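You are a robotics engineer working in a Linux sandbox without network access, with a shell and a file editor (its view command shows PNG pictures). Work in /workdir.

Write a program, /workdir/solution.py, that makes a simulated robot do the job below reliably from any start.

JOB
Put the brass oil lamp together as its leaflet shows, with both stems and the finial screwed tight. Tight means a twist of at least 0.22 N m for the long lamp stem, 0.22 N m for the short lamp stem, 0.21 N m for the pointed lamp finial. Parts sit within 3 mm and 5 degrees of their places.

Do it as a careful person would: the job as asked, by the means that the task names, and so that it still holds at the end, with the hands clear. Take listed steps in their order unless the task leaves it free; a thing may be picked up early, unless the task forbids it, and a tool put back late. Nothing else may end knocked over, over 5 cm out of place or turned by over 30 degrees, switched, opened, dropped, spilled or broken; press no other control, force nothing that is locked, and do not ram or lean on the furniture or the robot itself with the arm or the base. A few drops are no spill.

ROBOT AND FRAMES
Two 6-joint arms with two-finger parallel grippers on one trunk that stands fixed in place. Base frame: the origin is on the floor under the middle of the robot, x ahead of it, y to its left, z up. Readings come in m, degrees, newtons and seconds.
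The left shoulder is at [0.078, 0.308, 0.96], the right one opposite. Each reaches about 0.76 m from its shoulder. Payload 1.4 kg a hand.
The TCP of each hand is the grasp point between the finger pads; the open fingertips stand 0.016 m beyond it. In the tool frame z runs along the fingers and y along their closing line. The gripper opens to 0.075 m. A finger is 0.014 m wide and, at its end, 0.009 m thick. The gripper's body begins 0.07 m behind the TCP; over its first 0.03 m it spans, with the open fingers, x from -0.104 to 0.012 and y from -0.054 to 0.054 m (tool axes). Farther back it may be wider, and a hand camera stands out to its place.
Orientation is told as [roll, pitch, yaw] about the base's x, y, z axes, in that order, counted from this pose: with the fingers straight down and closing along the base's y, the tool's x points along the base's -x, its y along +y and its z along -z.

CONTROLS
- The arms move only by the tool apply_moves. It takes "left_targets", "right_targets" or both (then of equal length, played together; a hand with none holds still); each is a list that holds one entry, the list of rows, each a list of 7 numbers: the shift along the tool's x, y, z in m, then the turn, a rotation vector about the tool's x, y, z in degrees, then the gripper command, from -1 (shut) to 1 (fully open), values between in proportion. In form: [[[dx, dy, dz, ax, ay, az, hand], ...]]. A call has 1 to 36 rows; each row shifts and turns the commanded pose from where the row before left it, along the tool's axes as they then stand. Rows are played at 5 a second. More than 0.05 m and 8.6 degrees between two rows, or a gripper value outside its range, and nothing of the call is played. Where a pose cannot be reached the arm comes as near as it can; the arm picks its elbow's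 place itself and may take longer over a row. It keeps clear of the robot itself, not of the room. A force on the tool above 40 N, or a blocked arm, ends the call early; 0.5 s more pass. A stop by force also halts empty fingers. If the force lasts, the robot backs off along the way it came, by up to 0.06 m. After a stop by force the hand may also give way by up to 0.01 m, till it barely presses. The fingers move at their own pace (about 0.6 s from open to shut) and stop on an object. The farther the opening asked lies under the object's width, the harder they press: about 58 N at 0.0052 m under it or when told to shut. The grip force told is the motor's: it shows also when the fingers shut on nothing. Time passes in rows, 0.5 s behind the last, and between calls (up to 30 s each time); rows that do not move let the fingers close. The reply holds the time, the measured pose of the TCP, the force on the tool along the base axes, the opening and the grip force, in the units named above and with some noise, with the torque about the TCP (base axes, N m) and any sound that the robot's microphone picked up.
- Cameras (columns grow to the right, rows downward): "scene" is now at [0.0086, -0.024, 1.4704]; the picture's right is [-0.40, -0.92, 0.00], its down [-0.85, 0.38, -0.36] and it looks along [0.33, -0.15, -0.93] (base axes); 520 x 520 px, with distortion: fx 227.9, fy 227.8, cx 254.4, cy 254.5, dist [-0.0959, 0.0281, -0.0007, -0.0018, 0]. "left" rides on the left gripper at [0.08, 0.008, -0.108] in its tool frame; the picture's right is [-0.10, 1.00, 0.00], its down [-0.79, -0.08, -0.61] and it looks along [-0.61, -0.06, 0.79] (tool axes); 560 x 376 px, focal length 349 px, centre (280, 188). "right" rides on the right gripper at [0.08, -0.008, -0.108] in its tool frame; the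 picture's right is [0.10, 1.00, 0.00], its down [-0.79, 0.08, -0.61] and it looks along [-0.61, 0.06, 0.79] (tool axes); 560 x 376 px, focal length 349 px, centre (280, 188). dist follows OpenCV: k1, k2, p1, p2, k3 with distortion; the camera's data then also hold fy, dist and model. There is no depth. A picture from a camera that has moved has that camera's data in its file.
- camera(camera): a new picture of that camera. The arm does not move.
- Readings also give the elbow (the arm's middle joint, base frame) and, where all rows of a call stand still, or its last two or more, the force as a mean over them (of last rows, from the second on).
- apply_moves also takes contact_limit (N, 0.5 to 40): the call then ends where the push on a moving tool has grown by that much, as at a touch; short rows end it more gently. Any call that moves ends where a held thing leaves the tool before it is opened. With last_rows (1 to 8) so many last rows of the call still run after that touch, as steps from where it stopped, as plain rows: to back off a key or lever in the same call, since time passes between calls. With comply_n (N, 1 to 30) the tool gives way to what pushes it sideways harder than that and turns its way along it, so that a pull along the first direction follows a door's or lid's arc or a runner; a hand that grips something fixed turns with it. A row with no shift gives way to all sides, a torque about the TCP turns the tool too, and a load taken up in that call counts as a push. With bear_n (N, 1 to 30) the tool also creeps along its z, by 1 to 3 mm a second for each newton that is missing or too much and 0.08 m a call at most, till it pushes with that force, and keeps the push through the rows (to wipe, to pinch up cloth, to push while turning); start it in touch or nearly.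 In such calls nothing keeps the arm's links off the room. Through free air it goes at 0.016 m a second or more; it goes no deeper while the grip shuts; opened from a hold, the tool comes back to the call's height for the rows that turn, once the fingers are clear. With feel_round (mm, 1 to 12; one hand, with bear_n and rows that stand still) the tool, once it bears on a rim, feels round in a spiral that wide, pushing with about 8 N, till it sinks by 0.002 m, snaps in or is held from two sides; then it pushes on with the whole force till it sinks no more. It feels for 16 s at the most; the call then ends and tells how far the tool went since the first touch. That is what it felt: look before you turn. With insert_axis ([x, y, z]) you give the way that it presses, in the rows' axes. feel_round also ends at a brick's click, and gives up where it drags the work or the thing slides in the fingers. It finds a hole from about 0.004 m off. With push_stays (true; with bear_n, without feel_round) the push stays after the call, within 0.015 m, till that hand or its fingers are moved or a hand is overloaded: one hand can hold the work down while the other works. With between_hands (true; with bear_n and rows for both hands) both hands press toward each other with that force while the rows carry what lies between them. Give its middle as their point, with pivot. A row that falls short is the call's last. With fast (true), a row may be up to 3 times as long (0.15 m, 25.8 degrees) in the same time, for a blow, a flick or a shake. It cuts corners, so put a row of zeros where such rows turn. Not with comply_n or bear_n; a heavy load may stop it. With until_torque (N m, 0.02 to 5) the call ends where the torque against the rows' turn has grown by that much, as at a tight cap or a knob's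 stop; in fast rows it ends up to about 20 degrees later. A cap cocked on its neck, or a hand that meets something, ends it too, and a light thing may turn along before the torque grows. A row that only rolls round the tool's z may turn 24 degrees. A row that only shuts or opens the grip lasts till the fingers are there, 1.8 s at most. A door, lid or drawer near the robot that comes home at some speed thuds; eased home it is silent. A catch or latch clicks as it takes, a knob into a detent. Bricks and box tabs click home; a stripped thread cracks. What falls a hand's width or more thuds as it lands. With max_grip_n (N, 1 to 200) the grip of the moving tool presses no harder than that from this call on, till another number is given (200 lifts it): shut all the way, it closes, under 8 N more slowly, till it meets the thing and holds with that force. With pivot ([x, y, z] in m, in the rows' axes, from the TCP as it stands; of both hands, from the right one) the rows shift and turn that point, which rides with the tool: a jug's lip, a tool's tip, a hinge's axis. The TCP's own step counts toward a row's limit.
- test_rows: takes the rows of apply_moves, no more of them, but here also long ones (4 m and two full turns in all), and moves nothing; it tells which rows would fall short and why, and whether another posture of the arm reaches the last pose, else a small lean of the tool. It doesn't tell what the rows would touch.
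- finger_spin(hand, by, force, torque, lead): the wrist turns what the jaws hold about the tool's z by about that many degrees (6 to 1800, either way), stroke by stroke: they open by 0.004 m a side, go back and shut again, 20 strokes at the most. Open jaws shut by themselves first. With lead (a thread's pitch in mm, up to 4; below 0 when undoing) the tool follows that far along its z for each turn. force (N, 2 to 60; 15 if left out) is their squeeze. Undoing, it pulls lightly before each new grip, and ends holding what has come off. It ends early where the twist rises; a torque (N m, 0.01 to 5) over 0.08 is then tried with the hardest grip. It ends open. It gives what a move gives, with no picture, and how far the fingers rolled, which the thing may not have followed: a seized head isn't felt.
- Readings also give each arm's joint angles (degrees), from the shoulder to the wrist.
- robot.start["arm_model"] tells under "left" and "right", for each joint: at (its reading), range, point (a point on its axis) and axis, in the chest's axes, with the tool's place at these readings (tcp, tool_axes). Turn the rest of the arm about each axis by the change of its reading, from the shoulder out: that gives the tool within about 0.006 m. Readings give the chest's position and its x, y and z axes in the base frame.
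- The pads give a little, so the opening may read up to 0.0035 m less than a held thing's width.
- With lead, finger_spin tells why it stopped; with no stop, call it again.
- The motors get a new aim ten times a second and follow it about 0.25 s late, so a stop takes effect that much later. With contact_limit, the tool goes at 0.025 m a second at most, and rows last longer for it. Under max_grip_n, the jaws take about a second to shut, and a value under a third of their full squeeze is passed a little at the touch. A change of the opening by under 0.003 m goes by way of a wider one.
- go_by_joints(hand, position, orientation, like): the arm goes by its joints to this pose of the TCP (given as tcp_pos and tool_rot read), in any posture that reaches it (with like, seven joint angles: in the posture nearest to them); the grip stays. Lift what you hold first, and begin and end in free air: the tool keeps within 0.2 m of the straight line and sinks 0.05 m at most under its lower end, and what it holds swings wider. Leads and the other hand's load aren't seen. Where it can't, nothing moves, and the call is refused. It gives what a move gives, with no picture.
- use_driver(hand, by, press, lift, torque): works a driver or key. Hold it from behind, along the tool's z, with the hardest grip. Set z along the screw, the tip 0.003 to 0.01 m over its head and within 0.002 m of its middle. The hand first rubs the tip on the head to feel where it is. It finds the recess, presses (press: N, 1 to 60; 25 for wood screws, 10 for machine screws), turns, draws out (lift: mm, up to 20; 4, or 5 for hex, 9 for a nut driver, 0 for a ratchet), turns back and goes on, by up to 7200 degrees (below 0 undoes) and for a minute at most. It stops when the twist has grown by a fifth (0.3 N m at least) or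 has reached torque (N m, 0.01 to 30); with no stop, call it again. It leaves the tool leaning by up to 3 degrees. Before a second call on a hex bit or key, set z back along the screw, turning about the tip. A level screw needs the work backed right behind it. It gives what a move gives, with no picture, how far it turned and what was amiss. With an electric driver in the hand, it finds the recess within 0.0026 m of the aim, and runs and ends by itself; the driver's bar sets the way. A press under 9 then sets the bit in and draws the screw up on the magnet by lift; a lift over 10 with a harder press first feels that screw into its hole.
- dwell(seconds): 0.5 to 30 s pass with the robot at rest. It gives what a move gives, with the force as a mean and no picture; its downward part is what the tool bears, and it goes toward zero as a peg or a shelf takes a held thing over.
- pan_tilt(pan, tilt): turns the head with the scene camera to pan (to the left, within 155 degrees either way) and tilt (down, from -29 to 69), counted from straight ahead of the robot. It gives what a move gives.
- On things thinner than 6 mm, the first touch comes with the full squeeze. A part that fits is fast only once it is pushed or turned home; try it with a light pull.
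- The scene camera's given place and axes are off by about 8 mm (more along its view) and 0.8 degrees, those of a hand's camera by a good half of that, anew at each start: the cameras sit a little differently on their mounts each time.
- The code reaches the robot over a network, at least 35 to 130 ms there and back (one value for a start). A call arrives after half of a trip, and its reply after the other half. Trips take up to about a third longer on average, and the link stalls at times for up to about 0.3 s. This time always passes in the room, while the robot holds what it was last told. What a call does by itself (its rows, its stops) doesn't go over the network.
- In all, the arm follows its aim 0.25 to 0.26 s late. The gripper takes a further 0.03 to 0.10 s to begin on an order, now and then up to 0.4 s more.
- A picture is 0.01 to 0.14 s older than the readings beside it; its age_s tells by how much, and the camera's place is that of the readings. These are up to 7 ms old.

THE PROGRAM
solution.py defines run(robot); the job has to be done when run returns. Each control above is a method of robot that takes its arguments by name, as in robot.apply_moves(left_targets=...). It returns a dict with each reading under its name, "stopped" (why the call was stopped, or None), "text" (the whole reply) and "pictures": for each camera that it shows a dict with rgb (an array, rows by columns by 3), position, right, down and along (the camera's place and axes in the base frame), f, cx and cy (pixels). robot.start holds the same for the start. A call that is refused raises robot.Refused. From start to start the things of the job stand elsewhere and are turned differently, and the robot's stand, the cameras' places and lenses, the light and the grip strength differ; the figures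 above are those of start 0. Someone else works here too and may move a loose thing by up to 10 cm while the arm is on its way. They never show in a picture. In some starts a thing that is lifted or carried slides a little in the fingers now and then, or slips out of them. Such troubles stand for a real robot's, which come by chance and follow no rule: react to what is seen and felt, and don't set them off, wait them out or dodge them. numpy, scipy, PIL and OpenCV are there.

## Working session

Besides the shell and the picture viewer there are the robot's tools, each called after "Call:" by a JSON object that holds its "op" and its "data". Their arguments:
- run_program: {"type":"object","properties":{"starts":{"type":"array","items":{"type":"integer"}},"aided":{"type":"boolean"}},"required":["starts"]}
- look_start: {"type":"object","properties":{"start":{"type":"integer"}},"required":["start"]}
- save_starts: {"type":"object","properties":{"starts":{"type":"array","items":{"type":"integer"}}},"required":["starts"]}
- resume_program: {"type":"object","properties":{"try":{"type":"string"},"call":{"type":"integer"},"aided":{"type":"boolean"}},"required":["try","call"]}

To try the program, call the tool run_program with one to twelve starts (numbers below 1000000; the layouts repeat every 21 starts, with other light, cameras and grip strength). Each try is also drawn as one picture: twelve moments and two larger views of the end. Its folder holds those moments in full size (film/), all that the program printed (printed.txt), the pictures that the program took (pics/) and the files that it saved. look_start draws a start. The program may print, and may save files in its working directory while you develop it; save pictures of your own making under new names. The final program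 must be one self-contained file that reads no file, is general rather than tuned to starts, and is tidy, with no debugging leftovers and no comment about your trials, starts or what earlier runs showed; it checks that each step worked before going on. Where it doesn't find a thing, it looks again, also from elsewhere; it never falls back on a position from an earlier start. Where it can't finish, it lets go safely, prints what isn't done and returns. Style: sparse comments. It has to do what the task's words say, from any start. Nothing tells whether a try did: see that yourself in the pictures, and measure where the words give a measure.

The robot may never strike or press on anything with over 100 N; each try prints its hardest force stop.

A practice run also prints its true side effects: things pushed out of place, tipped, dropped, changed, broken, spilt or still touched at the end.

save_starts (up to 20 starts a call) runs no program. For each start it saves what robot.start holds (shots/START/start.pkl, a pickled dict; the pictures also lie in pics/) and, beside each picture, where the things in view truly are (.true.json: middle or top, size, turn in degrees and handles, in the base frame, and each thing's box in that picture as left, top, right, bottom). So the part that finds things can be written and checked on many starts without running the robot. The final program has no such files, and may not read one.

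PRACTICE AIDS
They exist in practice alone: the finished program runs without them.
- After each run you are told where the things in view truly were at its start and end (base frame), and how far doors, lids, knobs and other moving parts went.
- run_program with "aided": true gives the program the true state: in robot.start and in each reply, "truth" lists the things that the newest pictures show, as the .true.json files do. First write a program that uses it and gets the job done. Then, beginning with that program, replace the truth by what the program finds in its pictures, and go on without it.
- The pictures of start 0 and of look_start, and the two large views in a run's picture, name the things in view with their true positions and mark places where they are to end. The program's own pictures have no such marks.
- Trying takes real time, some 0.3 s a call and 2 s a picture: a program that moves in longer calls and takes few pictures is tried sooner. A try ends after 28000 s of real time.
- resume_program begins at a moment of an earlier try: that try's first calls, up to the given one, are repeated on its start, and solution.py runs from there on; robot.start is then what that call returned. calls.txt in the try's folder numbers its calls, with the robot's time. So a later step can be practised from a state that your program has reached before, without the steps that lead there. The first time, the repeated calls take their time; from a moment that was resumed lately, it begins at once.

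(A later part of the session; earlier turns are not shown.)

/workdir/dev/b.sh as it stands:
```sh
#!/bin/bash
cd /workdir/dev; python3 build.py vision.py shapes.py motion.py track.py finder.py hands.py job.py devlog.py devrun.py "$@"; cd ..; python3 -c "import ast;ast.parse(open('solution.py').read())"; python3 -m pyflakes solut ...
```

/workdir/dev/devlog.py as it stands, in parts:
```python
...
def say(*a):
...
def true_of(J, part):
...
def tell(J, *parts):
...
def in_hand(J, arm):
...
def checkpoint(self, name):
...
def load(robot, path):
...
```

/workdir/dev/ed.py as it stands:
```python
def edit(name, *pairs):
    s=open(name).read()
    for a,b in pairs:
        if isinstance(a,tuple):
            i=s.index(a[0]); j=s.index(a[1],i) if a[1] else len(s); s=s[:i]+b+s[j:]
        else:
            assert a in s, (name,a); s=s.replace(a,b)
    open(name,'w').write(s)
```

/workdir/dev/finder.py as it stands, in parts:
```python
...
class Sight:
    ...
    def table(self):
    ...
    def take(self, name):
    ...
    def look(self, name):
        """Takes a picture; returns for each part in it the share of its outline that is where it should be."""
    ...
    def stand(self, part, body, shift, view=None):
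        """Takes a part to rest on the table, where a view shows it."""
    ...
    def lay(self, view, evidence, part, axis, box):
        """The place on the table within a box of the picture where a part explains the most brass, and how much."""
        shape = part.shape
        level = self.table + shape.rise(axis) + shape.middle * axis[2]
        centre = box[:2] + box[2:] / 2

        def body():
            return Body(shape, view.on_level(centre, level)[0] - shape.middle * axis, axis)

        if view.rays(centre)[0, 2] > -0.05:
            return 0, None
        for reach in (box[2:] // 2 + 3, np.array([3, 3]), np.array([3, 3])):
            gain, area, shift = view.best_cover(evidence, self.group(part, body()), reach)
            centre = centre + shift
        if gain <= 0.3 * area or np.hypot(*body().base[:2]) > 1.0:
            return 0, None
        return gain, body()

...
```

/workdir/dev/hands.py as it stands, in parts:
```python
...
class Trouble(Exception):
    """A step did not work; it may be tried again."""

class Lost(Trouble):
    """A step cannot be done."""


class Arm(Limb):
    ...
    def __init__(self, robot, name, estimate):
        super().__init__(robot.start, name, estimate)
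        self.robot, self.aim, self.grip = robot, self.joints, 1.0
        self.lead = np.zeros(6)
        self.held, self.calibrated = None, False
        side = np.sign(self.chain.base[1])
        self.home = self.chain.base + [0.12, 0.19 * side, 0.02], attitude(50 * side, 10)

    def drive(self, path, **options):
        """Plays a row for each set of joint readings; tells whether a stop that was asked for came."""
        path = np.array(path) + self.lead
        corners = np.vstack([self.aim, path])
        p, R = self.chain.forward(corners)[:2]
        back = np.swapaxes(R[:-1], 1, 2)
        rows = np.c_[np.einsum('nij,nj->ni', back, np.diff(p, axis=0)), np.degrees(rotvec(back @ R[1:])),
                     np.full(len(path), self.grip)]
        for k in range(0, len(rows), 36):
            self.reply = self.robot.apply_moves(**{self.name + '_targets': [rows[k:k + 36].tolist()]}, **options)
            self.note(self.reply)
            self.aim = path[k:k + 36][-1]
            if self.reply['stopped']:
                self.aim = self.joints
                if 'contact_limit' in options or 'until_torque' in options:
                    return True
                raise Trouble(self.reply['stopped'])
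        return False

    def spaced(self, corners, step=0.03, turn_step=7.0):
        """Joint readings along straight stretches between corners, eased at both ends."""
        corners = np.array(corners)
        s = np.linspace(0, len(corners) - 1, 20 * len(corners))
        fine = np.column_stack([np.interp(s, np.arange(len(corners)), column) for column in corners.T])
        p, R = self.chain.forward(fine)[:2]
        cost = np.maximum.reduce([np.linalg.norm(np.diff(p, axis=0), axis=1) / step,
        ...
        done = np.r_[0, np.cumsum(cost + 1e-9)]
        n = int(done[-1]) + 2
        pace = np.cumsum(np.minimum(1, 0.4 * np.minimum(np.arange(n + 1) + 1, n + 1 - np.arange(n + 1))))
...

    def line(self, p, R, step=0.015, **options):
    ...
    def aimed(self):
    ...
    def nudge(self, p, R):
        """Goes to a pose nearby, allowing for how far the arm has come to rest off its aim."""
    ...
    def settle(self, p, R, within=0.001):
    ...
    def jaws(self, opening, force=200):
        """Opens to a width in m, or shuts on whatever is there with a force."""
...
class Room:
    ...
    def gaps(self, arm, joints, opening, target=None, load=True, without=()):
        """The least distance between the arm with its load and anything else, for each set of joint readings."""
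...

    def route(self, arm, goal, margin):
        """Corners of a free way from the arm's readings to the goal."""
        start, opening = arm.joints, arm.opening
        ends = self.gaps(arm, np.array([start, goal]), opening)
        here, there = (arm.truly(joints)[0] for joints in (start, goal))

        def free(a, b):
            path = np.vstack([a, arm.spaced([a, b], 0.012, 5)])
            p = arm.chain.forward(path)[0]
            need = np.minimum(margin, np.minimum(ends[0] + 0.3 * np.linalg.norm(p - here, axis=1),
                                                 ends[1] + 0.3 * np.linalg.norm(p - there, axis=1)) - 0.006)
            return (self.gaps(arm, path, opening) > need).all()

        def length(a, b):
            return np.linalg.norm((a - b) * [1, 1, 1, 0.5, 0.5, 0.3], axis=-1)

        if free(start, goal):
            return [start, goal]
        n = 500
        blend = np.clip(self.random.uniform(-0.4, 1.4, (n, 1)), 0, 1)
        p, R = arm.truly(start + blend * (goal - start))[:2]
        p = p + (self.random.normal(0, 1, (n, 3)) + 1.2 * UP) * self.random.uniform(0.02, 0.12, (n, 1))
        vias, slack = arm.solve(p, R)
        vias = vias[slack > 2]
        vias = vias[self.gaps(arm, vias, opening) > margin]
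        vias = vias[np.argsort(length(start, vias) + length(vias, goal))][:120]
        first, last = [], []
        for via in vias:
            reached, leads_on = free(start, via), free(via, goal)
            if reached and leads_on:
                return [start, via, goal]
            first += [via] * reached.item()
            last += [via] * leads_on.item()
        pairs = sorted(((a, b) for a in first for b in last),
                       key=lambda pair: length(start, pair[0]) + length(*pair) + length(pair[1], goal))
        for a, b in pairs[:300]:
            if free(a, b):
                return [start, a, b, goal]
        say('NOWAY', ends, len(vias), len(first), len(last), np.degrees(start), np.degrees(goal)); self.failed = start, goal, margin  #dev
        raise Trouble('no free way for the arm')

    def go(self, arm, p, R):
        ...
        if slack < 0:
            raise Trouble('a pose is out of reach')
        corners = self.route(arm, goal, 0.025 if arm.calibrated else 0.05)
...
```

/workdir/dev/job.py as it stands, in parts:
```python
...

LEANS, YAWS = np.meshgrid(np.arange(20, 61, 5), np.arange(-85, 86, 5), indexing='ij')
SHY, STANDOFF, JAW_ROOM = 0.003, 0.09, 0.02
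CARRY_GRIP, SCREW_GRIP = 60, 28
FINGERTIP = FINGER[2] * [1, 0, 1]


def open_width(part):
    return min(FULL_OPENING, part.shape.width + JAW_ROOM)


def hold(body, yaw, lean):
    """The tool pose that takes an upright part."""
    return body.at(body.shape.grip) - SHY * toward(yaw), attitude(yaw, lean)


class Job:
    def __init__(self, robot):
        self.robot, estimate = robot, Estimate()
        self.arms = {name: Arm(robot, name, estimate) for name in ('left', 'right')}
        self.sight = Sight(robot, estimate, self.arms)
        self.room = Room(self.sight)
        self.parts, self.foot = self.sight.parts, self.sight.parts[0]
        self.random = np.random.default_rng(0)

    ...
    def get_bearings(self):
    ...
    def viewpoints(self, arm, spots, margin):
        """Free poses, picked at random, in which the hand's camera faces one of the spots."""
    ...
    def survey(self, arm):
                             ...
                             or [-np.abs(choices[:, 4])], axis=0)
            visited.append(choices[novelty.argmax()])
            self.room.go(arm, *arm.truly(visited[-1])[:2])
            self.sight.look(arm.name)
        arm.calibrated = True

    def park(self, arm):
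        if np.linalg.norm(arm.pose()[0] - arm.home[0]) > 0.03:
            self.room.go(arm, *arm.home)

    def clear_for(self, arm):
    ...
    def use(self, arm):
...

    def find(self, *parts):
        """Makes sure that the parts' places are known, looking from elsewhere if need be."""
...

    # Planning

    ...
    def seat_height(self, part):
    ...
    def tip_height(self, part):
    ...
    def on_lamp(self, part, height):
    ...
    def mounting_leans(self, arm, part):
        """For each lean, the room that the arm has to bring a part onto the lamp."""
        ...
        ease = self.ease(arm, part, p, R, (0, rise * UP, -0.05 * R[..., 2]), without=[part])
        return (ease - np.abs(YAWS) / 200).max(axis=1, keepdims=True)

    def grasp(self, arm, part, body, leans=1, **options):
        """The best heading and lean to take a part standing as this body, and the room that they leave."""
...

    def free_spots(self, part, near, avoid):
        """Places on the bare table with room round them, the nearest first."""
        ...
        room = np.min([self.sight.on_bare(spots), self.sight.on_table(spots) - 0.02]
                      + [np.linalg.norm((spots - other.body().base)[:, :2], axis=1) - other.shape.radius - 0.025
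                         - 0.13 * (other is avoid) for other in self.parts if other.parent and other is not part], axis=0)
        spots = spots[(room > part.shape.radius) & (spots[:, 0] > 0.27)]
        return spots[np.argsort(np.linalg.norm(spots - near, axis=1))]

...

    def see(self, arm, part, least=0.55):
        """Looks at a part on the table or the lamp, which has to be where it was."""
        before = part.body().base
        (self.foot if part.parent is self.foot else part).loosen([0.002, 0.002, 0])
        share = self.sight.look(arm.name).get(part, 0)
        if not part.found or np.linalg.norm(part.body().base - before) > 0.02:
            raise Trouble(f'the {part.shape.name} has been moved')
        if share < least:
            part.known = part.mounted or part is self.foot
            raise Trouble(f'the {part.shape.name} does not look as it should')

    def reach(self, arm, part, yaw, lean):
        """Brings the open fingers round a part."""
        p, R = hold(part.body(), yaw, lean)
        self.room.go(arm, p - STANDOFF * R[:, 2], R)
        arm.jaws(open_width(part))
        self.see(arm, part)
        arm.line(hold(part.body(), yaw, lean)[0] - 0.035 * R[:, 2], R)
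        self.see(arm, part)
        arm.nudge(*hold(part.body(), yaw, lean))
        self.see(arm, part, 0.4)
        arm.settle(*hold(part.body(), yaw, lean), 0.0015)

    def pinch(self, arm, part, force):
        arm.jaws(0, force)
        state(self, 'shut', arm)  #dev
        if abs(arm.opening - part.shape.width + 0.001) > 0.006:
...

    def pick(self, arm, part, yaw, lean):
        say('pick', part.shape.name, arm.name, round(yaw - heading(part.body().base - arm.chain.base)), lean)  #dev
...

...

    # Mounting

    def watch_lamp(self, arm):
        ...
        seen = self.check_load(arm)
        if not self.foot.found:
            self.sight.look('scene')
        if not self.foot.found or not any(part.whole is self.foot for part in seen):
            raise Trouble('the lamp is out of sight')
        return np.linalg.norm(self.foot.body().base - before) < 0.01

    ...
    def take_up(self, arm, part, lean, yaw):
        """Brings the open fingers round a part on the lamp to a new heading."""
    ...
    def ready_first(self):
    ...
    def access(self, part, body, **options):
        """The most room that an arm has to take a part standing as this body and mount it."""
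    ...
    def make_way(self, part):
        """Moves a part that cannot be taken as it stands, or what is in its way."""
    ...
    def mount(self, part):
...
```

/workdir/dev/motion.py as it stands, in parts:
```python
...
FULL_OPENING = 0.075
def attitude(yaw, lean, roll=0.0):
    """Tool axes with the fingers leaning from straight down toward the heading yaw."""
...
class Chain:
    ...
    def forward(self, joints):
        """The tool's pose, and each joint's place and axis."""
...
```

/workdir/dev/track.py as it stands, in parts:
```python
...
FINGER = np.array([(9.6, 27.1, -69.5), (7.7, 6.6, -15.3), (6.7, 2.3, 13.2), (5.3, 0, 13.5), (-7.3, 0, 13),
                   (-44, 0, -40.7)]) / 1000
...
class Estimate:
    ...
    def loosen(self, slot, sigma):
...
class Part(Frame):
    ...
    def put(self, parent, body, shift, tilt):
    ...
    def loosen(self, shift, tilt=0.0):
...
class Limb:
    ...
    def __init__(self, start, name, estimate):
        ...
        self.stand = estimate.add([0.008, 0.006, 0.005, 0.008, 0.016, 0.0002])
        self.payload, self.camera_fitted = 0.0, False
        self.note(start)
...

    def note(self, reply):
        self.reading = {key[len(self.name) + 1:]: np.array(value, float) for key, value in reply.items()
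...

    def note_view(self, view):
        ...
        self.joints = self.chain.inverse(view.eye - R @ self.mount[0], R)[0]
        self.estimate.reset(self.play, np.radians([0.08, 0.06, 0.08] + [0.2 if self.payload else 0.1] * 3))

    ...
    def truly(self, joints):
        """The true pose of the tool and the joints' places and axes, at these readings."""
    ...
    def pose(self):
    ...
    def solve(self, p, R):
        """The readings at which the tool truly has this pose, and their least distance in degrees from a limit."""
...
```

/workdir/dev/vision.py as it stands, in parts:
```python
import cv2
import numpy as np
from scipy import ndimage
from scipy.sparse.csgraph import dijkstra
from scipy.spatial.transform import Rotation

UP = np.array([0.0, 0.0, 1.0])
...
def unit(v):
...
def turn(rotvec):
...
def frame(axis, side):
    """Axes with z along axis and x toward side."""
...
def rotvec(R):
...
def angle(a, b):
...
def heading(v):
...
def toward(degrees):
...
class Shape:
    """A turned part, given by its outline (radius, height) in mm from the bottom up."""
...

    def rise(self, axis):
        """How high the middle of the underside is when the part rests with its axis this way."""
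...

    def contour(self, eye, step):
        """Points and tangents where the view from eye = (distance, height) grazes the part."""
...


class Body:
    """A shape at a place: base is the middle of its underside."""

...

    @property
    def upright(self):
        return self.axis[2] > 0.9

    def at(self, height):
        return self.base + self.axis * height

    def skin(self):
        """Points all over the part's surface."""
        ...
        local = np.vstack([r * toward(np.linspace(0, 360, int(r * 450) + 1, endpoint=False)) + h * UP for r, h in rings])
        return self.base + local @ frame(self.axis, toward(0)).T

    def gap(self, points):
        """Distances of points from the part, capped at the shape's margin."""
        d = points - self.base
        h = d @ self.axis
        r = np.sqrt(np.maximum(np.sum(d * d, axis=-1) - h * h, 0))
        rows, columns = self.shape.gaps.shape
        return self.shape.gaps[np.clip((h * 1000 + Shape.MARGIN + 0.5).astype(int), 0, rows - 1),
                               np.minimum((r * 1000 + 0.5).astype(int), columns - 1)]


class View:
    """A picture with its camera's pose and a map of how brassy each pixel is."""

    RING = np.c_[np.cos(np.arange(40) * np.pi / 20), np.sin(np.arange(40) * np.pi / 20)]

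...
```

```bash
cd /workdir/dev; sed -n 290,530p job.py; cat pm.py c1.py f1.py f2.py f3.py
```

```text
    def tap(self, arm, part, yaw):
        """Tries spot after spot with a light touch, till the part's hole has taken the stud."""
        tip, miss = self.tip_height(part), np.zeros(3)
        for above in (0.012, 0.007):
            arm.nudge(*self.carrying(arm, self.on_lamp(part, tip + above), yaw))
        for n in range(45):
            spot = self.on_lamp(part, tip + 0.002)
            spot.base += 0.0004 * np.sqrt(n) * toward(137.5 * n)
            p, R = self.carrying(arm, spot, yaw)
            above = [[*arm.aimed()[0][:2], p[2] + 0.006]] + [p - miss + rise * UP for rise in (0.007, 0.004, 0.0015, 0)]
            arm.through(above, R)
            miss += 0.4 * (part.body().base - spot.base)
            if n % 4 == 0 and not self.watch_lamp(arm):
                raise Trouble('the lamp has been moved')
            a = (part.body().base - self.foot.body().at(tip)) @ frame(UP, toward(yaw)) * 1000  #dev
            arm.sink(self.height(part) - tip + 0.004)
            say('   TAP', a, (part.body().base - self.foot.body().at(tip)) @ frame(UP, toward(yaw)) * 1000, arm.reading['force'])  #dev
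            if self.height(part) < tip - 0.0025:
                arm.sink(0.0035)
                self.watch_lamp(arm)
                say('   IN?', (part.body().base - self.foot.body().at(tip)) @ frame(UP, toward(yaw)) * 1000, arm.reading['force'], true_of(self, part))  #dev
                if self.height(part) < tip - 0.0033:
                    return
        raise Trouble(f'the {part.shape.name} does not go on the stud')

    def thread(self, arm, part):
        """Lowers the held part over the stud, onto its seat or the start of its thread."""
        yaw = self.hover(arm, part)
        self.tap(arm, part, yaw)
        goal = self.tip_height(part) - 0.009 if part.shape.tight else self.seat_height(part) - 0.002
        for _ in range(1 if part.shape.tight else 3):
            if self.height(part) > goal + 0.004:
                arm.line(*self.carrying(arm, self.on_lamp(part, goal), yaw), 0.003, contact_limit=12)
                state(self, 'seated h %.1f' % ((self.height(part) - self.seat_height(part)) * 1000), arm)  #dev
        self.let_go(arm, self.foot)
        self.back_off(arm)

    def stroke(self, arm, part):
        """The lean and the first and last headings of the longest stroke round a part on the lamp."""
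        body = part.body()
        yaws = heading(body.base - arm.chain.base) + YAWS
        p, R = hold(body, yaws, LEANS)
        ok = (self.ease(arm, part, p, R, [0]) > 0.4) & (np.abs(YAWS) <= 65)
        ok &= self.ease(arm, part, p, R, [-STANDOFF * R[..., 2]]) > 0
        runs = [(lean, *row[where][[-1, 0]]) for lean, row, line in zip(LEANS[:, 0], yaws, ok)
                for where, in ndimage.find_objects(ndimage.label(line)[0])]
        return max(runs, key=lambda run: run[1] - run[2] - abs(run[0] - 35), default=(0, 0, 0))

    def swing(self, arm, part, lean, start, end, step, sink=0.0, **options):
        """Turns the tool round a part's axis."""
        s = np.linspace(0, 1, int(abs(end - start) / step) + 2)[1:]
        p, R = hold(part.body(), start + s * (end - start), lean)
        return arm.drive(arm.solve(p - sink * s[:, None] * UP, R)[0], **options)

    def tighten(self, arm, part, lean, yaw):
        """Turns a part in small steps, weighing the twist beyond the arm's own friction; tells whether it is tight."""
        def twist(by):
            arm.drive(arm.solve(*hold(part.body(), np.full(3, yaw - by), lean))[0])
            return arm.reading['moment'][2]

        friction = np.mean([twist(by) for by in (2, 4, 6)][1:])
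        self.pinch(arm, part, CARRY_GRIP)
        twists = [0]
        while len(twists) < 18 and np.mean(twists[-2:]) < part.shape.tight + 0.17:
            twists.append(twist(6 + 2 * len(twists)) - friction)
        say('   TWIST %.2f' % friction, np.round(twists, 2).tolist(), true_of(self, part), true_of(self, self.foot))  #dev
        arm.jaws(open_width(part))
        return np.mean(twists[-2:]) > part.shape.tight + 0.1

    def screw(self, part):
        """Turns a part down its thread, stroke by stroke, till it is tight."""
        strokes = {arm: self.stroke(arm, part) for arm in self.arms.values()}
        arm = max(strokes, key=lambda arm: strokes[arm][1] - strokes[arm][2] + 60 * arm.calibrated)
        self.use(arm)
        lean, first, last = self.stroke(arm, part)
        say('screw', arm.name, lean, first, last)  #dev
        if first - last < 40:
            raise Trouble(f'there is no room to turn the {part.shape.name}')
        self.reach(arm, part, first, lean)
        turned = 0
        while turned < 3600:
            self.pinch(arm, part, SCREW_GRIP)
            snug = self.swing(arm, part, lean, first, last, 6, 0.001, until_torque=part.shape.tight)
            snug |= arm.reading['moment'][2] > 0.25
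            turned += first - last
            state(self, 'turned %d' % turned, arm)  #dev
            arm.jaws(open_width(part))
            if snug:
                middle = (first + last) / 2 + 20
                self.take_up(arm, part, lean, middle)
                if self.tighten(arm, part, lean, middle):
                    return self.back_off(arm)
            self.take_up(arm, part, lean, first)
        raise Trouble(f'the {part.shape.name} does not come tight')

    def take_up(self, arm, part, lean, yaw):
        """Brings the open fingers round a part on the lamp to a new heading."""
        arm.lead = np.zeros(6)
        self.swing(arm, part, lean, yaw + (heading(arm.aimed()[1][:, 2]) - yaw + 180) % 360 - 180, yaw, 7)
        part.loosen([0.0002, 0.0002, 0.001], 0.2)
        self.see(arm, part, 0.4)
        say('   h %.1f' % ((self.height(part) - self.seat_height(part)) * 1000), true_of(self, part), true_of(self, self.foot))  #dev
        arm.settle(*hold(part.body(), yaw, lean), 0.0015)

    # Getting at things

    def ready_first(self):
        return sorted(self.arms.values(), key=lambda arm: not arm.calibrated)

    def access(self, part, body, **options):
        """The most room that an arm has to take a part standing as this body and mount it."""
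        return max(self.grasp(arm, part, body, self.mounting_leans(arm, part), **options)[2]
                   for arm in self.arms.values())

    def take(self, part, to_mount):
        """Picks a part up, if an arm can; returns that arm."""
        for arm in self.ready_first():
            for _ in range(2):
                yaw, lean, ease = self.grasp(arm, part, part.body(), self.mounting_leans(arm, part) if to_mount else 1)
                if ease <= 0:
                    break
                self.use(arm)
            else:
                self.pick(arm, part, yaw, lean)
                return arm

    def towing(self, arm, part):
        """A tool pose with a fingertip inside a dish's rim, and the shift that draws the dish within reach."""
        body, (radius, height) = part.body(), part.shape.ledge
        inward = heading(arm.chain.base - body.base)
        R = attitude(inward + 180 + YAWS, LEANS)
        others = [other.body() for other in self.parts if other.parent and other is not part]
        for length in (0.03, 0.045, 0.06, 0.08, 0.1, 0.13):
            for way in toward(inward + np.array([0, 20, -20, 40, -40, 60, -60])):
                p, end = body.at(height) + radius * way - R @ FINGERTIP, Body(part.shape, body.base + length * way)
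                shifts = 0, length * way, 0.03 * UP, length * way + 0.03 * UP
                ease = self.ease(arm, part, p, R, [shift + 0.004 * UP for shift in shifts], 0, without=[part])
                swept = np.vstack([end.skin() - s * length * way for s in (0, 0.3, 0.6)])
                if (ease.max() > 0 and min(other.gap(swept).min() for other in others) > 0.006
                        and self.sight.on_table(end.base) > part.shape.radius
                        and self.access(part, end, without=[part]) > 0.25):
                    best = np.unravel_index(np.argmax(ease + 5 * (ease > 0) - np.abs(YAWS) / 150), ease.shape)
                    return p[best], R[best], length * way

    def tow(self, arm, part):
        """Draws a dish nearer, if the arm can."""
        if not self.towing(arm, part):
            return False
        self.use(arm)
        p, R, shift = self.towing(arm, part)
        say('tow', p * 1000, shift * 1000, heading(R[:, 2]), angle(R[:, 2], -UP))  #dev
        before = part.body().base
        arm.jaws(0, 10)
        self.room.go(arm, p + 0.034 * UP, R)
        self.see(arm, part, 0.4)
        arm.nudge(p + part.body().base - before + 0.015 * UP, R)
        self.see(arm, part, 0.4)
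        p = p + part.body().base - before
        arm.settle(p + 0.005 * UP, R, 0.0015)
        arm.line(p - 0.003 * UP, R, 0.002)
        state(self, 'pressed', arm)  #dev
        arm.through(p - 0.003 * UP + np.linspace(0, 1, 20)[1:, None] * shift, R)
        state(self, 'towed', arm)  #dev
        arm.line(p + shift + 0.034 * UP, R)
        self.sight.stand(part, Body(part.shape, before + shift), 0.015)
        self.sight.look(arm.name)
        tell(self, part)  #dev
        return True

    def make_way(self, part):
        """Moves a part that cannot be taken as it stands, or what is in its way."""
        loose = [other for other in self.parts[1:] if other.parent is self.sight.top and other is not part]
        blocking = [other for other in loose if self.access(part, part.body(), without=[other]) > 0.2]
        for other in [part] + blocking:
            self.find(other)
            if arm := self.take(other, False):
                return self.put_down(arm, None if other is part else part)
        if not (part.shape.ledge and any(self.tow(arm, part) for arm in self.ready_first())):
            raise Lost(f'the {part.shape.name} is out of reach')

    def fetch(self, part):
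        """Picks a part up with an arm that can mount it; returns that arm."""
        for _ in range(5):
            if arm := self.take(part, True):
                return arm
            self.make_way(part)
            self.find(part)
        raise Trouble(f'cannot get at the {part.shape.name}')

    def check_seat(self, part):
        arm = min(self.arms.values(), key=lambda arm: np.linalg.norm(arm.pose()[0] - part.body().base))
        part.loosen([0.0002, 0.0002, 0.002])
        self.see(arm, part)
        say('   seat %.1f' % ((self.height(part) - self.seat_height(part)) * 1000))  #dev
        if abs(self.height(part) - self.seat_height(part)) > 0.0025:
            raise Trouble(f'the {part.shape.name} is not on its seat')
        part.mounted = True

    def recover(self):
        """Gets the hands empty and out of the way."""
        for arm in self.arms.values():
            arm.lead = np.zeros(6)
            if arm.held:
                arm.drive([arm.aim] * 4)
                if arm.opening < 0.01:
                    part, arm.held, arm.payload = arm.held, None, 0.0
                    self.sight.stand(part, Body(part.shape, [*part.body().base[:2], self.sight.table]), 0.1)
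                    part.known = False
                else:
                    self.put_down(arm)
            arm.jaws(FULL_OPENING if arm.opening < 0.01 else max(arm.opening, min(0.055, arm.opening + JAW_ROOM)))
            if self.room.gaps(arm, arm.joints, arm.opening) < 0.015:
                self.back_off(arm)

    def mount(self, part):
        for attempt in range(6):
            try:
                if attempt:
                    self.recover()
                self.find(self.foot, part)
                if part.parent is not self.foot:
                    self.thread(self.fetch(part), part)
                if part.shape.tight:
                    self.screw(part)
                return self.check_seat(part)
            except Lost:
                raise
            except Trouble as trouble:
                say('TROUBLE', trouble); print('trouble:', part.shape.name, str(trouble)[:70])  #dev
                last = trouble
        raise last

    def build(self):
        self.get_bearings()
        for part in self.parts[1:]:
            checkpoint(self, part.shape.name.split()[0])  #dev
            self.mount(part)
        self.clear_for(None)
import sys,types,pickle,os
def post(run,name='exc'):
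    os.chdir('/tmp');m=sys.modules['sol']=types.ModuleType('sol');exec(open('/workdir/solution.py').read(),m.__dict__)
    m.say=lambda *a:print(*a)
    n,J=pickle.load(open(f'/workdir/runs/{run}/{name}.pkl','rb'));return m,J
import sys,pickle,numpy as np
run=sys.argv[1];a,b=int(sys.argv[2]),int(sys.argv[3]);ks=[int(k) for k in sys.argv[4].split(',')];n0=int(sys.argv[5]) if len(sys.argv)>5 else 0
calls=pickle.load(open(f'../runs/{run}/calls.pkl','rb'))
for i,(k,kw,r,tr) in enumerate(calls):
    n=i+1+n0
    if a<=n<=b:
        if k=='apply_moves': print(n,r['time_s'],r['right_tcp_pos'],r['right_tool_rot'],'F',r['right_force'],'Mz',r['right_moment'][2],'op',r['right_opening'],r['right_grasp_force'],[(tr[j]['centre'] if j==ks[0] else '',tr[j]['yaw'],tr[j]['tilt']) for j in ks if j in tr])
        else: print(n,k,kw)
from u1 import *
from hands import *
class Fake:
    def __init__(s,st): s.start=st
def world(s):
    st=pickle.load(open(f'/workdir/shots/{s}/start.pkl','rb'));E=Estimate();arms={h:Arm(Fake(st),h,E) for h in ('left','right')}
    S=Sight(None,E,arms);S.top.attach(None,0.73*UP,np.eye(3),1e-4,0.001);T=truth(s)
    for k,p in enumerate(S.parts):
        if k in T: S.stand(p,Body(p.shape,T[k]),0.001)
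    S.in_room=Plan(np.ones(Plan.SIZE,bool));S.in_room.depth[:]=1
    return arms,S,Room(S),T
if __name__=='__main__':
  for s in range(21):
    arms,S,room,T=world(s);out=[]
    leans=np.arange(20,66,5);offs=np.arange(-90,91,5)
    for k,part in enumerate(S.parts):
        if k==0: continue
        if k not in T: out.append('   ?   ');continue
        sh=part.shape;h=sum(q.shape.seat for q in S.parts[:k]);res=''
        for arm in (arms['right'],arms['left']):
            lean,off=np.meshgrid(leans,offs,indexing='ij');op=min(0.075,sh.width+0.02)
            yaw=heading(T[k]-arm.chain.base)+off;R=attitude(yaw,lean);p=T[k]+sh.grip*UP-0.003*toward(yaw)
            js=[arm.solve(p+d,R) for d in (0,-0.04*R[...,2],-0.09*R[...,2],0.03*UP)]
            sl=np.min([a[1] for a in js],0);gp=np.min([room.gaps(arm,a[0],op,part) for a in js],0)
            pick=(sl>2)&(gp>0.005)
            yaw=heading(T[0]-arm.chain.base)+off;R=attitude(yaw,lean);p=T[0]+(h+sh.grip)*UP-0.003*toward(yaw)
            js=[arm.solve(p+d,R) for d in (0,0.052*UP,-0.04*R[...,2])];m=np.min([a[1] for a in js],0)>3
            stroke=(js[0][1]>4).sum(1).max()*5
            ok=pick.any(1)&m.any(1)
            res+=arm.name[0].upper() if ok.any() else ('p' if pick.any() else ('b' if ((sl>2)).any() and k not in(1,5) else '-'))
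            res+=('%3d'%stroke if sh.tight else ('m' if m.any() else '-'))
        out.append(res)
        part.put(S.parts[0],T[0]+h*UP,UP,1e-4,0.01)
    print('%2d'%s,'foot r %.2f'%np.linalg.norm((T[0]-arms['right'].chain.base)[:2]),'drip %.3f'%np.linalg.norm((T[1]-arms['right'].chain.base)[:2]),' | '.join(out))
from f1 import *
import job,time
from job import *
def make(s):
    arms,S,room,T=world(s);J=Job.__new__(Job);J.arms,J.sight,J.room,J.parts,J.foot=arms,S,room,S.parts,S.parts[0]
    S.on_table=S.on_bare=S.in_room
    return J
if __name__=='__main__':
  for s in range(21):
    J=make(s);p=J.parts[1];arm=J.arms['right'];t=time.time()
    if not p.parent: print(s,'?');continue
    y,l,e=J.grasp(arm,p,p.body(),J.mounting_leans(arm,p))
    w=J.towing(arm,p) if e<0.3 else None
    print(s,'r %.3f lean %d ease %.2f'%(np.linalg.norm((p.body().base-arm.chain.base)[:2]),l,e), w and (w[2]*1000,heading(w[1][:,2])-heading(p.body().base-arm.chain.base),angle(w[1][:,2],-UP)),'%.1fs'%(time.time()-t))
from f2 import *
for s in (15,14):
  J=make(s);part=J.parts[1];arm=J.arms['right']
  for p in J.parts: print(p.shape.name,p.body().base*1000)
  body,(radius,height)=part.body(),part.shape.ledge;inward=heading(arm.chain.base-body.base);R=attitude(inward+180+YAWS,LEANS)
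  others=[o.body() for o in J.parts if o is not part]
  for by in (0,20,-20,40,-40):
    way=toward(inward+by);p=body.at(height)+radius*way-R@FINGERTIP
    j,sl=arm.solve(p+0.004*UP,R);g=J.room.gaps(arm,j,0,part,load=False,without=[part])
    print(by,'start: n ok',((sl>1.5)&(g>0.003)).sum(),'reach',(sl>1.5).sum(),[ (l,round(J.ease(arm,part,p,R,[sh+0.004*UP for sh in (0,l*way,0.03*UP)],0,without=[part]).max(),2),round(min(o.gap(Body(part.shape,body.base+l*way).skin()).min() for o in others),3),round(J.access(part,Body(part.shape,body.base+l*way),without=[part]),2)) for l in (0.045,0.06,0.08)])
```

```bash
cd /workdir/dev; cat > /tmp/e.py <<'EOF'
import sys; sys.path.insert(0,'/workdir/dev')
from ed import edit
edit('vision.py',
 (('    def gap(self, points):','\n\nclass View:'), '''    def gap(self, points):
        """Distances of points from the part."""
        d = points - self.base
        h = d @ self.axis
        row, column = h * 1000 + Shape.MARGIN, np.sqrt(np.maximum(np.sum(d * d, axis=-1) - h * h, 0)) * 1000
        i, j = (np.clip(k, 0, n - 1) for k, n in zip((row, column), self.shape.gaps.shape))
        return self.shape.gaps[(i + 0.5).astype(int), (j + 0.5).astype(int)] + np.hypot(row - i, column - j) / 1000
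'''),
 ('''    def at(self, height):
        return self.base + self.axis * height
''','''    @property
    def axes(self):
        """The axes in which headings round the part count; for a lying one, heading 0 is downward."""
        return frame(self.axis, toward(0) if self.upright else -UP)

    def at(self, height):
        return self.base + self.axis * height
'''),
 ("return self.base + local @ frame(self.axis, toward(0)).T","return self.base + local @ self.axes.T"),
 (('    def rise(self, axis):','    def contour('), '''    def resting(self, spot, axis=UP):
        """The part at rest with its middle over a spot on the table."""
        rise = -np.min(self.rh[:, 1] * axis[2] - self.rh[:, 0] * np.hypot(*axis[:2]))
        return Body(self, spot + rise * UP - self.middle * axis * [1, 1, 0], axis)

'''))
edit('finder.py',
 ("level = self.table + shape.rise(axis) + shape.middle * axis[2]","level = shape.resting(self.table * UP, axis).at(shape.middle)[2]"))
edit('track.py',
 ("self.payload, self.camera_fitted = 0.0, False","self.held, self.camera_fitted = None, False"),
 ("    def note(self, reply):","""    @property
    def payload(self):
        return 0.8 * self.held.shape.mass if self.held else 0.0

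    def note(self, reply):"""),
 ("0.2 if self.payload else 0.1","0.2 if self.held else 0.1"))
edit('hands.py',
 ("self.held, self.calibrated = None, False","self.calibrated = False"),
 ('''        path = np.array(path) + self.lead
        corners = np.vstack([self.aim, path])
        p, R = self.chain.forward(corners)[:2]
''','''        corners = np.vstack([self.aim, np.array(path) + self.lead])
        path = np.vstack([np.linspace(a, b, int(n) + 2)[1:]
                          for a, b, n in zip(corners, corners[1:], self.paces(corners, 0.04, 8))])
        p, R = self.chain.forward(np.vstack([self.aim, path]))[:2]
'''),
 ('''    def spaced(self, corners''','''    def paces(self, corners, step, turn_step):
        """How many steps lie between each set of joint readings and the next."""
        p, R = self.chain.forward(corners)[:2]
        turns = np.maximum(np.linalg.norm(rotvec(R[1:] @ np.swapaxes(R[:-1], 1, 2)), axis=1),
                           np.abs(np.diff(corners, axis=0)).max(axis=1) / 1.5)
        return np.maximum(np.linalg.norm(np.diff(p, axis=0), axis=1) / step, np.degrees(turns) / turn_step)

    def spaced(self, corners'''),
 (("        p, R = self.chain.forward(fine)[:2]","        n = int(done[-1]) + 2"),"        done = np.r_[0, np.cumsum(self.paces(fine, step, turn_step) + 1e-9)]\n"),
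 (("    def route(self, arm, goal, margin):",None),'''    def route(self, arm, goal, margin):
        """Corners of a free way from the arm's readings to the goal, or None."""
        ends = np.array([arm.joints, goal])
        end_gaps, end_places = self.gaps(arm, ends, arm.opening), arm.chain.forward(ends)[0]

        def clear(joints):
            away = np.linalg.norm(arm.chain.forward(joints)[0][:, None] - end_places, axis=2)
            return self.gaps(arm, joints, arm.opening) > np.minimum(margin, (end_gaps + 0.3 * away).min(axis=1)) - 0.006

        @cache
        def free(a, b):
            return clear(arm.spaced(nodes[[a, b]], 0.012, 5)).all()

        nodes = ends
        if free(0, 1):
            return ends
        n = 700
        blend, spread = np.clip(self.random.uniform(-0.4, 1.4, (n, 1)), 0, 1), self.random.uniform(0.15, 1, (n, 1))
        p, R = arm.truly(ends[0] + blend * (goal - ends[0]))[:2]
        vias, slack = arm.solve(p + self.random.normal(1.1 * UP, 1, (n, 3)) * 0.13 * spread,
                                turn(self.random.normal(0, 0.25, (n, 3)) * spread) @ R)
        nodes = np.vstack([ends, vias[(slack > 2) & clear(vias)][:350]])
        cost = np.sum(((nodes[:, None] - nodes) * [1, 1, 1, 0.5, 0.5, 0.3]) ** 2, axis=2) + 0.02
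        for _ in range(150):
            way, ahead = [0], dijkstra(cost, indices=1, return_predecessors=True)[1]
            while way[-1] != 1 and ahead[0] >= 0:
                way.append(ahead[way[-1]])
            blocked = [(a, b) for a, b in zip(way, way[1:]) if not free(a, b)]
            for a, b in blocked:
                cost[a, b] = cost[b, a] = np.inf
            if way[-1] == 1 and not blocked:
                corners = [0]
                while corners[-1] != 1:
                    corners.append(next(b for b in way[::-1] if free(corners[-1], b)))
                return nodes[corners]
        say('NOWAY', end_gaps * 1000, len(nodes), np.degrees(ends)); self.failed = ends, margin  #dev

    def go(self, arm, p, R):
        goal, slack = arm.solve(p, R)
        if slack < 0:
            raise Trouble('a pose is out of reach')
        for share in (1, 0.6):
            corners = self.route(arm, goal, share * (0.025 if arm.calibrated else 0.05))
            if corners is not None:
                arm.lead = np.zeros(6)
                return arm.drive(arm.spaced([arm.aim, *corners[1:]]))
        raise Trouble('there is no free way for the arm')
'''))
edit('vision.py',("import cv2\n","from functools import cache\n\nimport cv2\n"))

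edit('job.py',
 (("LEANS, YAWS =","class Job:"),'''LEANS, YAWS = np.meshgrid(np.arange(20, 61, 5), np.arange(-85, 86, 5), indexing='ij')
LYING_GRASPS = np.array(np.meshgrid(np.arange(-20, 21, 10), np.arange(40, 141, 10), [0, 180])).reshape(3, -1)
STANDOFF, JAW_ROOM = 0.09, 0.02
CARRY_GRIP, SCREW_GRIP = 60, 28
FINGERTIP = FINGER[2] * [1, 0, 1]


def open_width(part):
    return min(FULL_OPENING, part.shape.width + JAW_ROOM)


def hold(body, yaw, lean, roll=0):
    """The tool pose that takes a part; the lean counts from its axis and the heading round it."""
    shy = 0.003 if body.upright else 0.006
    return body.at(body.shape.grip) - shy * toward(yaw) @ body.axes.T, body.axes @ attitude(yaw, lean, roll)


def best_of(ease, cost):
    """The flat index of the choice that is possible, roomy and cheap."""
    return np.argmax(ease + 10 * (ease > 0) - cost)


'''),
 ('''            visited.append(choices[novelty.argmax()])
            self.room.go(arm, *arm.truly(visited[-1])[:2])
            self.sight.look(arm.name)
        arm.calibrated = True
''','''            visited.append(choices[novelty.argmax()])
            self.look_from(arm, visited[-1])
        arm.calibrated = True

    def look_from(self, arm, joints):
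        with suppress(NoWay):
            self.room.go(arm, *arm.truly(joints)[:2])
        return self.sight.look(arm.name)
'''),
 (("    def find(self, *parts):","    # Planning"),'''    def look_near(self, spots, margin):
        """Points a hand's camera at one of the spots."""
        for arm in self.ready_first():
            for joints in self.viewpoints(arm, spots, margin)[:1]:
                self.use(arm)
                return self.look_from(arm, joints)

    def find(self, *needed):
        """Makes sure that the parts' places are known, looking from elsewhere if need be."""
        self.sight.look('scene')
        for attempt in range(13):
            lost = [part for part in (needed if attempt else self.parts) if not part.found]
            if not lost:
                return
            self.sight.toppled |= attempt > 1
            if attempt % 3 == 0:
                self.clear_for(None)
                if attempt:
                    self.robot.pan_tilt(pan=heading(self.foot.body().base) + (20, 0, -20)[attempt // 3 % 3], tilt=65)
                self.sight.look('scene')
            else:
                around = lost[0] if lost[0].parent and attempt % 3 == 1 else self.foot
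                self.look_near(around.body().base + self.random.normal(0, 0.07, (50, 3)) * [1, 1, 0], 0.1)
        if lost := [part.shape.name for part in needed if not part.found]:
            raise Lost('cannot find the ' + ' and the '.join(lost))

'''),
 ('''        return (ease - np.abs(YAWS) / 200).max(axis=1, keepdims=True)
''','''        return np.where(LEANS > part.shape.lean, -1, ease - np.abs(YAWS) / 200).max(axis=1, keepdims=True)
'''),
 (("    def grasp(self, arm, part, body","    def free_spots"),'''    def grasp(self, arm, part, body, limit=1, **options):
        """The best way to take a part that rests as this body, and the room that it leaves."""
        if body.upright:
            ways = heading(body.base - arm.chain.base) + YAWS, LEANS
            cost = np.abs(YAWS) / 150 + np.abs(LEANS - 27) / 50
        else:
            yaw, lean, roll = ways = LYING_GRASPS
            cost = np.abs(yaw) / 50 + lean / 25 + roll / 150
        p, R = hold(body, *ways)
        shifts = 0, 0.03 * UP, -0.04 * R[..., 2], -STANDOFF * R[..., 2]
        ease = np.minimum(limit, self.ease(arm, part, p, R, shifts, **options))
        best = best_of(ease, cost)
        return [values.flat[best] for values in ways], ease.flat[best]

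'''),
 ("(room > part.shape.radius) &","(room > radius) &"),
 ("    def free_spots(self, part, near, avoid):","    def free_spots(self, part, radius, near, avoid):"),
 ('''                      + [np.linalg.norm((spots - other.body().base)[:, :2], axis=1) - other.shape.radius - 0.025
                         - 0.13 * (other is avoid) for other in self.parts if other.parent and other is not part], axis=0)
''','''                      + [distance.cdist(spots[:, :2], other.body().skin()[:, :2]).min(axis=1) - 0.025
                         - 0.13 * (other is avoid) for other in self.parts if other.parent and other is not part], axis=0)
'''),
 (("    def see(self, arm, part","    def pinch("),'''    def see(self, arm, part, least=0.55):
        """Looks at a part on the table or the lamp, which has to be where it was."""
        before = part.body()
        (self.foot if part.parent is self.foot else part).loosen([0.002, 0.002, 0], [0, 0, 3 * (not before.upright)])
        share = self.sight.look(arm.name).get(part, 0)
        body = part.body()
        if not part.found or np.linalg.norm(body.base - before.base) > 0.02 or angle(body.axis, before.axis) > 15:
            raise Trouble(f'the {part.shape.name} has been moved')
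        if share < least:
            part.known = part.mounted or part is self.foot
            raise Trouble(f'the {part.shape.name} does not look as it should')

    def reach(self, arm, part, *way):
        """Brings the open fingers round a part."""
        p, R = hold(part.body(), *way)
        self.room.go(arm, p - STANDOFF * R[:, 2], R)
        arm.jaws(open_width(part))
        self.see(arm, part)
        p, R = hold(part.body(), *way)
        arm.line(p - 0.035 * R[:, 2], R)
        self.see(arm, part)
        arm.nudge(*hold(part.body(), *way))
        self.see(arm, part, 0.4)
        arm.settle(*hold(part.body(), *way), 0.0015)

'''),
 (("    def pick(self, arm, part","    # Mounting"),'''    def pick(self, arm, part, *way):
        say('pick', part.shape.name, arm.name, round(way[0] - part.body().upright * heading(part.body().base - arm.chain.base)), way[1:])  #dev
        self.reach(arm, part, *way)
        self.pinch(arm, part, CARRY_GRIP)
        body, (p, R) = part.body(), arm.pose()
        body.base += R[:, 1] * ((p - body.at(part.shape.grip)) @ R[:, 1])
        part.put(arm, body, 0.0007, 0.7)
        arm.held = part
        in_hand(self, arm)  #dev
        arm.line(p + (0.035 if body.upright else 0.01 + part.shape.grip) * UP, R)
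        self.check_load(arm)

    def check_load(self, arm):
        """Sees how the held part sits in the fingers now; returns what else is seen."""
        part = arm.held
        part.loosen(0.0005, 0.7)
        seen = self.sight.look(arm.name)
        in_hand(self, arm)  #dev
        if arm.opening < 0.01 or seen.get(part, 0) < 0.5:
            raise Trouble(f'the {part.shape.name} has slipped')
        return seen

    def carrying(self, arm, body, yaw):
        """The tool pose that holds its load as this body, turned to a heading round it."""
        load, (p, R) = arm.held.body(), arm.pose()
        T = body.axes @ turn(np.radians(yaw)[..., None] * UP) @ frame(load.axis, np.cross(R[:, 1], load.axis)).T
        return body.base + T @ (p - load.base), T @ R

    def carrying_yaw(self, arm, body, rise):
        """The best heading to set the load down as this body from above, or None."""
        yaws = np.arange(-180, 180, 5)
        p, R = self.carrying(arm, body, yaws)
        ease = self.ease(arm, arm.held, p, R, (0, rise * UP, -0.05 * R[..., 2]))
        best = best_of(ease, np.abs(arm.solve(p, R)[0][:, 4:]).sum(axis=1) / 2.3)
        return yaws[best] if ease[best] > 0 else None

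    def let_go(self, arm, rest=None):
        """Leaves the load on the lamp, or resting on the table as the given body."""
        part, arm.held = arm.held, None
        height = self.height(part) if part.shape.tight else self.seat_height(part)
        if rest:
            self.sight.stand(part, rest, 0.004)
        else:
            part.put(self.foot, self.on_lamp(part, height), [0.0005, 0.0005, 0.003], 0.5)
        arm.jaws(open_width(part))
        self.back_off(arm)

    def back_off(self, arm, by=0.06):
        p, R = arm.aimed()
        arm.line(p - by * R[:, 2], R)

    def resting_place(self, arm, avoid):
        """Where and at which heading to stand the load, or else to lay it so that it can be stood up from there."""
        part, here = arm.held, arm.pose()[0]
        for spot in self.free_spots(part, part.shape.radius, here, avoid)[:300]:
            body = part.shape.resting(spot)
            if (yaw := self.carrying_yaw(arm, body, 0.03)) is not None and self.access(part, body) > 0.3:
                return body, yaw
        handy = np.where((LYING_GRASPS[1] <= 50) & (LYING_GRASPS[2] == 0), 1, -1)
        for spot in self.free_spots(part, part.shape.height, here, avoid)[:60:3]:
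            for body in (part.shape.resting(spot, axis) for axis in part.shape.rests[1::2]):
                yaw = self.carrying_yaw(arm, body, 0.03)
                if yaw is not None and self.grasp(arm, part, body, handy)[1] > 0.1:
                    return body, yaw
        raise Lost(f'there is no place to put the {part.shape.name} down')

    def put_down(self, arm, avoid=None):
        """Sets the load on a free spot, well away from a part to avoid."""
        for _ in range(4):
            body, yaw = self.resting_place(arm, avoid)
            say('put down', body.base * 1000, body.axis, yaw)  #dev
            p, R = self.carrying(arm, body, yaw)
            self.room.go(arm, p + 0.025 * UP, R)
            self.check_load(arm)
            if angle(arm.held.body().axis, body.axis) < 12:
                break
        p, R = self.carrying(arm, body, yaw)
        arm.nudge(p + 0.012 * UP, R)
        self.check_load(arm)
        p, R = self.carrying(arm, body, yaw)
        arm.nudge(p + 0.008 * UP, R)
        arm.line(p - 0.003 * UP, R, 0.002, contact_limit=8)
        body.base[:2] = arm.held.body().base[:2]
        self.let_go(arm, body)

'''),
 ('''        if not self.foot.found:
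            self.sight.look('scene')
        if not self.foot.found or not any(part.whole is self.foot for part in seen):
''','''        if not any(part.whole is self.foot for part in seen):
            self.sight.look('scene')
        if not self.foot.found:
'''),
 ('''        self.let_go(arm, self.foot)
        self.back_off(arm)
''','''        self.let_go(arm)
'''),
 ("def tighten(self, arm, part, lean, yaw):","def tighten(self, arm, part, lean, yaw, last):"),
 ("while len(twists) < 18 and np.mean","while 6 + 2 * len(twists) < min(52, yaw - last) and np.mean"),
 ('''                middle = (first + last) / 2 + 20
                self.take_up(arm, part, lean, middle)
                if self.tighten(arm, part, lean, middle):
''','''                start = min(first, (first + last) / 2 + 25)
                self.take_up(arm, part, lean, start)
                if self.tighten(arm, part, lean, start, last):
'''),
 ("self.mounting_leans(arm, part), **options)[2]","self.mounting_leans(arm, part), **options)[1]"),
 ('''                yaw, lean, ease = self.grasp(arm, part, part.body(), self.mounting_leans(arm, part) if to_mount else 1)
''','''                way, ease = self.grasp(arm, part, part.body(), self.mounting_leans(arm, part) if to_mount else 1)
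'''),
 ("self.pick(arm, part, yaw, lean)","self.pick(arm, part, *way)"),
 ("R = attitude(inward + 180 + YAWS, LEANS)\n","roll = np.array([0, 30, -30, 60, -60])[:, None, None]\n        R = attitude(inward + 180 + YAWS[:, ::2], LEANS[:, ::2], roll)\n"),
 ("best = np.unravel_index(np.argmax(ease + 5 * (ease > 0) - np.abs(YAWS) / 150), ease.shape)\n                    return p[best], R[best], length * way",
  "best = np.unravel_index(best_of(ease, (np.abs(YAWS[:, ::2]) + np.abs(roll)) / 150), ease.shape)\n                    return p[best], R[best], length * way"),
 ("np.linspace(0, 1, 20)[1:, None] * shift, R)","np.linspace(0, 1, 20)[1:, None] * (shift + 0.006 * unit(shift)), R)"),
 ('''        loose = [other for other in self.parts[1:] if other.parent is self.sight.top and other is not part]
        blocking = [other for other in loose if self.access(part, part.body(), without=[other]) > 0.2]
        for other in [part] + blocking:
            self.find(other)
''','''        loose = [other for other in self.parts[1:] if other.parent is self.sight.top and other is not part]
        blocking = [other for other in loose if any(self.grasp(arm, part, part.body(), without=[other])[1] > 0.2
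                                                    for arm in self.arms.values())]
        for other in [part] + blocking:
            self.find(other)
            if not other.body().upright:
                for _ in range(2):
                    other.loosen([0.003, 0.003, 0], [0, 0, 5])
                    self.look_near(other.body().at(other.shape.middle)[None], 0.04)
                self.find(other)
                tell(self, other)  #dev
'''),
 ('''        for _ in range(5):
            if arm := self.take(part, True):
''','''        for _ in range(6):
            if part.body().upright and (arm := self.take(part, True)):
'''),
 (("    def recover(self):","    def mount(self, part):"),'''    def unload(self, arm):
        """Puts the load away, or notes that it is gone."""
        part, (p, R) = arm.held, arm.pose()
        arm.drive([arm.aim] * 8)
        tip, height = self.tip_height(part), self.height(part)
        at_stud = np.linalg.norm(part.body().base - self.foot.body().at(height)) < 0.01 and height < tip + 0.01
        if arm.opening < 0.01:
            arm.held, self.sight.toppled = None, True
            if at_stud:
                part.put(self.foot, self.on_lamp(part, self.seat_height(part) + 0.005 * (part.shape.tight > 0)), 0.004, 1)
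            else:
                self.sight.stand(part, part.shape.resting(np.r_[part.body().base[:2], self.sight.table]), 0.1)
                part.known = False
            return
        if at_stud:
            arm.line(p + (tip + 0.02 - height) * UP, R, 0.004)
        self.put_down(arm)

    def recover(self):
        """Gets the hands empty and out of the way."""
        for arm in self.arms.values():
            arm.lead = np.zeros(6)
            if arm.held:
                self.unload(arm)
            if arm.grip < 0:
                arm.jaws(min(FULL_OPENING, max(arm.opening + JAW_ROOM, 0.055)))
            if self.room.gaps(arm, arm.joints, arm.opening) < 0.015:
                self.back_off(arm)

'''),
 ("for attempt in range(6):\n            try:","for attempt in range(10):\n            try:"),
)
edit('hands.py',
 ('class Lost(Trouble):','class NoWay(Trouble):\n    """The arm cannot get to a pose."""\n\n\nclass Lost(Trouble):'),
 ("raise Trouble('a pose is out","raise NoWay('a pose is out"),("raise Trouble('there is no free way","raise NoWay('there is no free way"))
edit('vision.py',("from functools import cache\n","from contextlib import suppress\nfrom functools import cache\n"),("from scipy.spatial.transform","from scipy.spatial import distance\nfrom scipy.spatial.transform"))
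EOF
cp -r /workdir/dev /tmp/dev_bak1; python3 /tmp/e.py && ./b.sh; python3 --version; grep -n "payload" *.py | grep -v "^t[0-9]"; cat u1.py | head -20
```

```text
Python 3.13.15
motion.py:74:    def loads(self, joints, payload):
motion.py:79:        levers = (self.MASSES @ centres + payload * p[..., None, :]
motion.py:80:                  - (self.MASSES.sum(axis=1)[:, None] + payload) * points)
track.py:129:    def payload(self):
track.py:146:        return x[self.offsets] + x[self.play] + (self.SAG + x[self.sag]) * self.chain.loads(joints, self.payload)
track.py:171:        T[:, self.sag] = T[:, self.offsets] * self.chain.loads(self.joints, self.payload)
import pickle,json,time,sys
from finder import *
from mont import mont
np.set_printoptions(precision=2,suppress=True,linewidth=190)
NAMES={'lamp foot':0,'round drip dish':1,'long lamp stem':2,'ribbed lamp bead':3,'short lamp stem':4,'spouted oil dish':5,'pointed lamp finial':6}
def truth(s):
    return {NAMES[t['name']]:np.array([*t['centre'][:2],0.73]) for t in json.load(open(f'/workdir/shots/{s}/pics/000_scene.true.json'))['things'] if t['name'] in NAMES}
def draw(S,v,scale=1,gain=1.4):
    im=cv2.resize(np.clip(v.rgb[:,:,::-1]*gain+(v.hidden>0)[...,None]*[25,0,0],0,255).astype(np.uint8),None,fx=scale,fy=scale,interpolation=cv2.INTER_CUBIC)
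    for part,(px,n,J) in S.outlines(v,[p for p in S.parts if p.known]).items():
        off,ok=v.edges(px,n,3)
        for p,o,k in zip(px,off,ok):
            q=np.round((p+0.5)*scale-0.5).astype(int)
            cv2.circle(im,tuple(map(int,q)),int(scale>=2),(0,255,0) if k and abs(o)<0.8 else ((255,255,0) if k else (0,0,255)),-1)
    return im
def setup(s):
    st=pickle.load(open(f'/workdir/shots/{s}/start.pkl','rb'));E=Estimate();arms={h:Limb(st,h,E) for h in ('left','right')}
    return st,E,arms,Sight(None,E,arms)
if __name__=='__main__':
  for s in (0,3,10,20):
```

```bash
cd /workdir/dev; cat > e2.py <<'EOF'
def topple(J, part, rng):
    arm = J.take(part, False)
    if not arm: say('cannot take'); return False
    for spot in J.free_spots(part, 0.07, arm.pose()[0], None)[:40]:
        for a in rng.permutation(24) * 15:
            body = Body(part.shape, spot + 0.06 * UP, toward(a) * 0.7 + 0.7 * UP)
            yaw = J.carrying_yaw(arm, body, 0.02)
            if yaw is not None: break
        if yaw is not None: break
    J.room.go(arm, *J.carrying(arm, body, yaw))
    arm.jaws(0.075); arm.jaws(0, 60); say('DROPPED', part.shape.name)
    return True
def main(robot):
    J = robot.job = Job(robot); J.get_bearings(); rng = np.random.default_rng(int(robot.start['right_tcp_pos'][0] * 1e4))
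    for k in (6, 2, 4, 3):
        part = J.parts[k]; checkpoint(J, 'top%d' % k)
        if not topple(J, part, rng): continue
        for attempt in range(8):
            try:
                J.recover(); J.find(part); tell(J, part)
                if part.body().upright: break
                J.make_way(part)
            except Lost: raise
            except Trouble as t: say('TROUBLE', t)
        print(part.shape.name, attempt, true_of(J, part))
EOF
./b.sh e2.py
```

```text
(no output)
```

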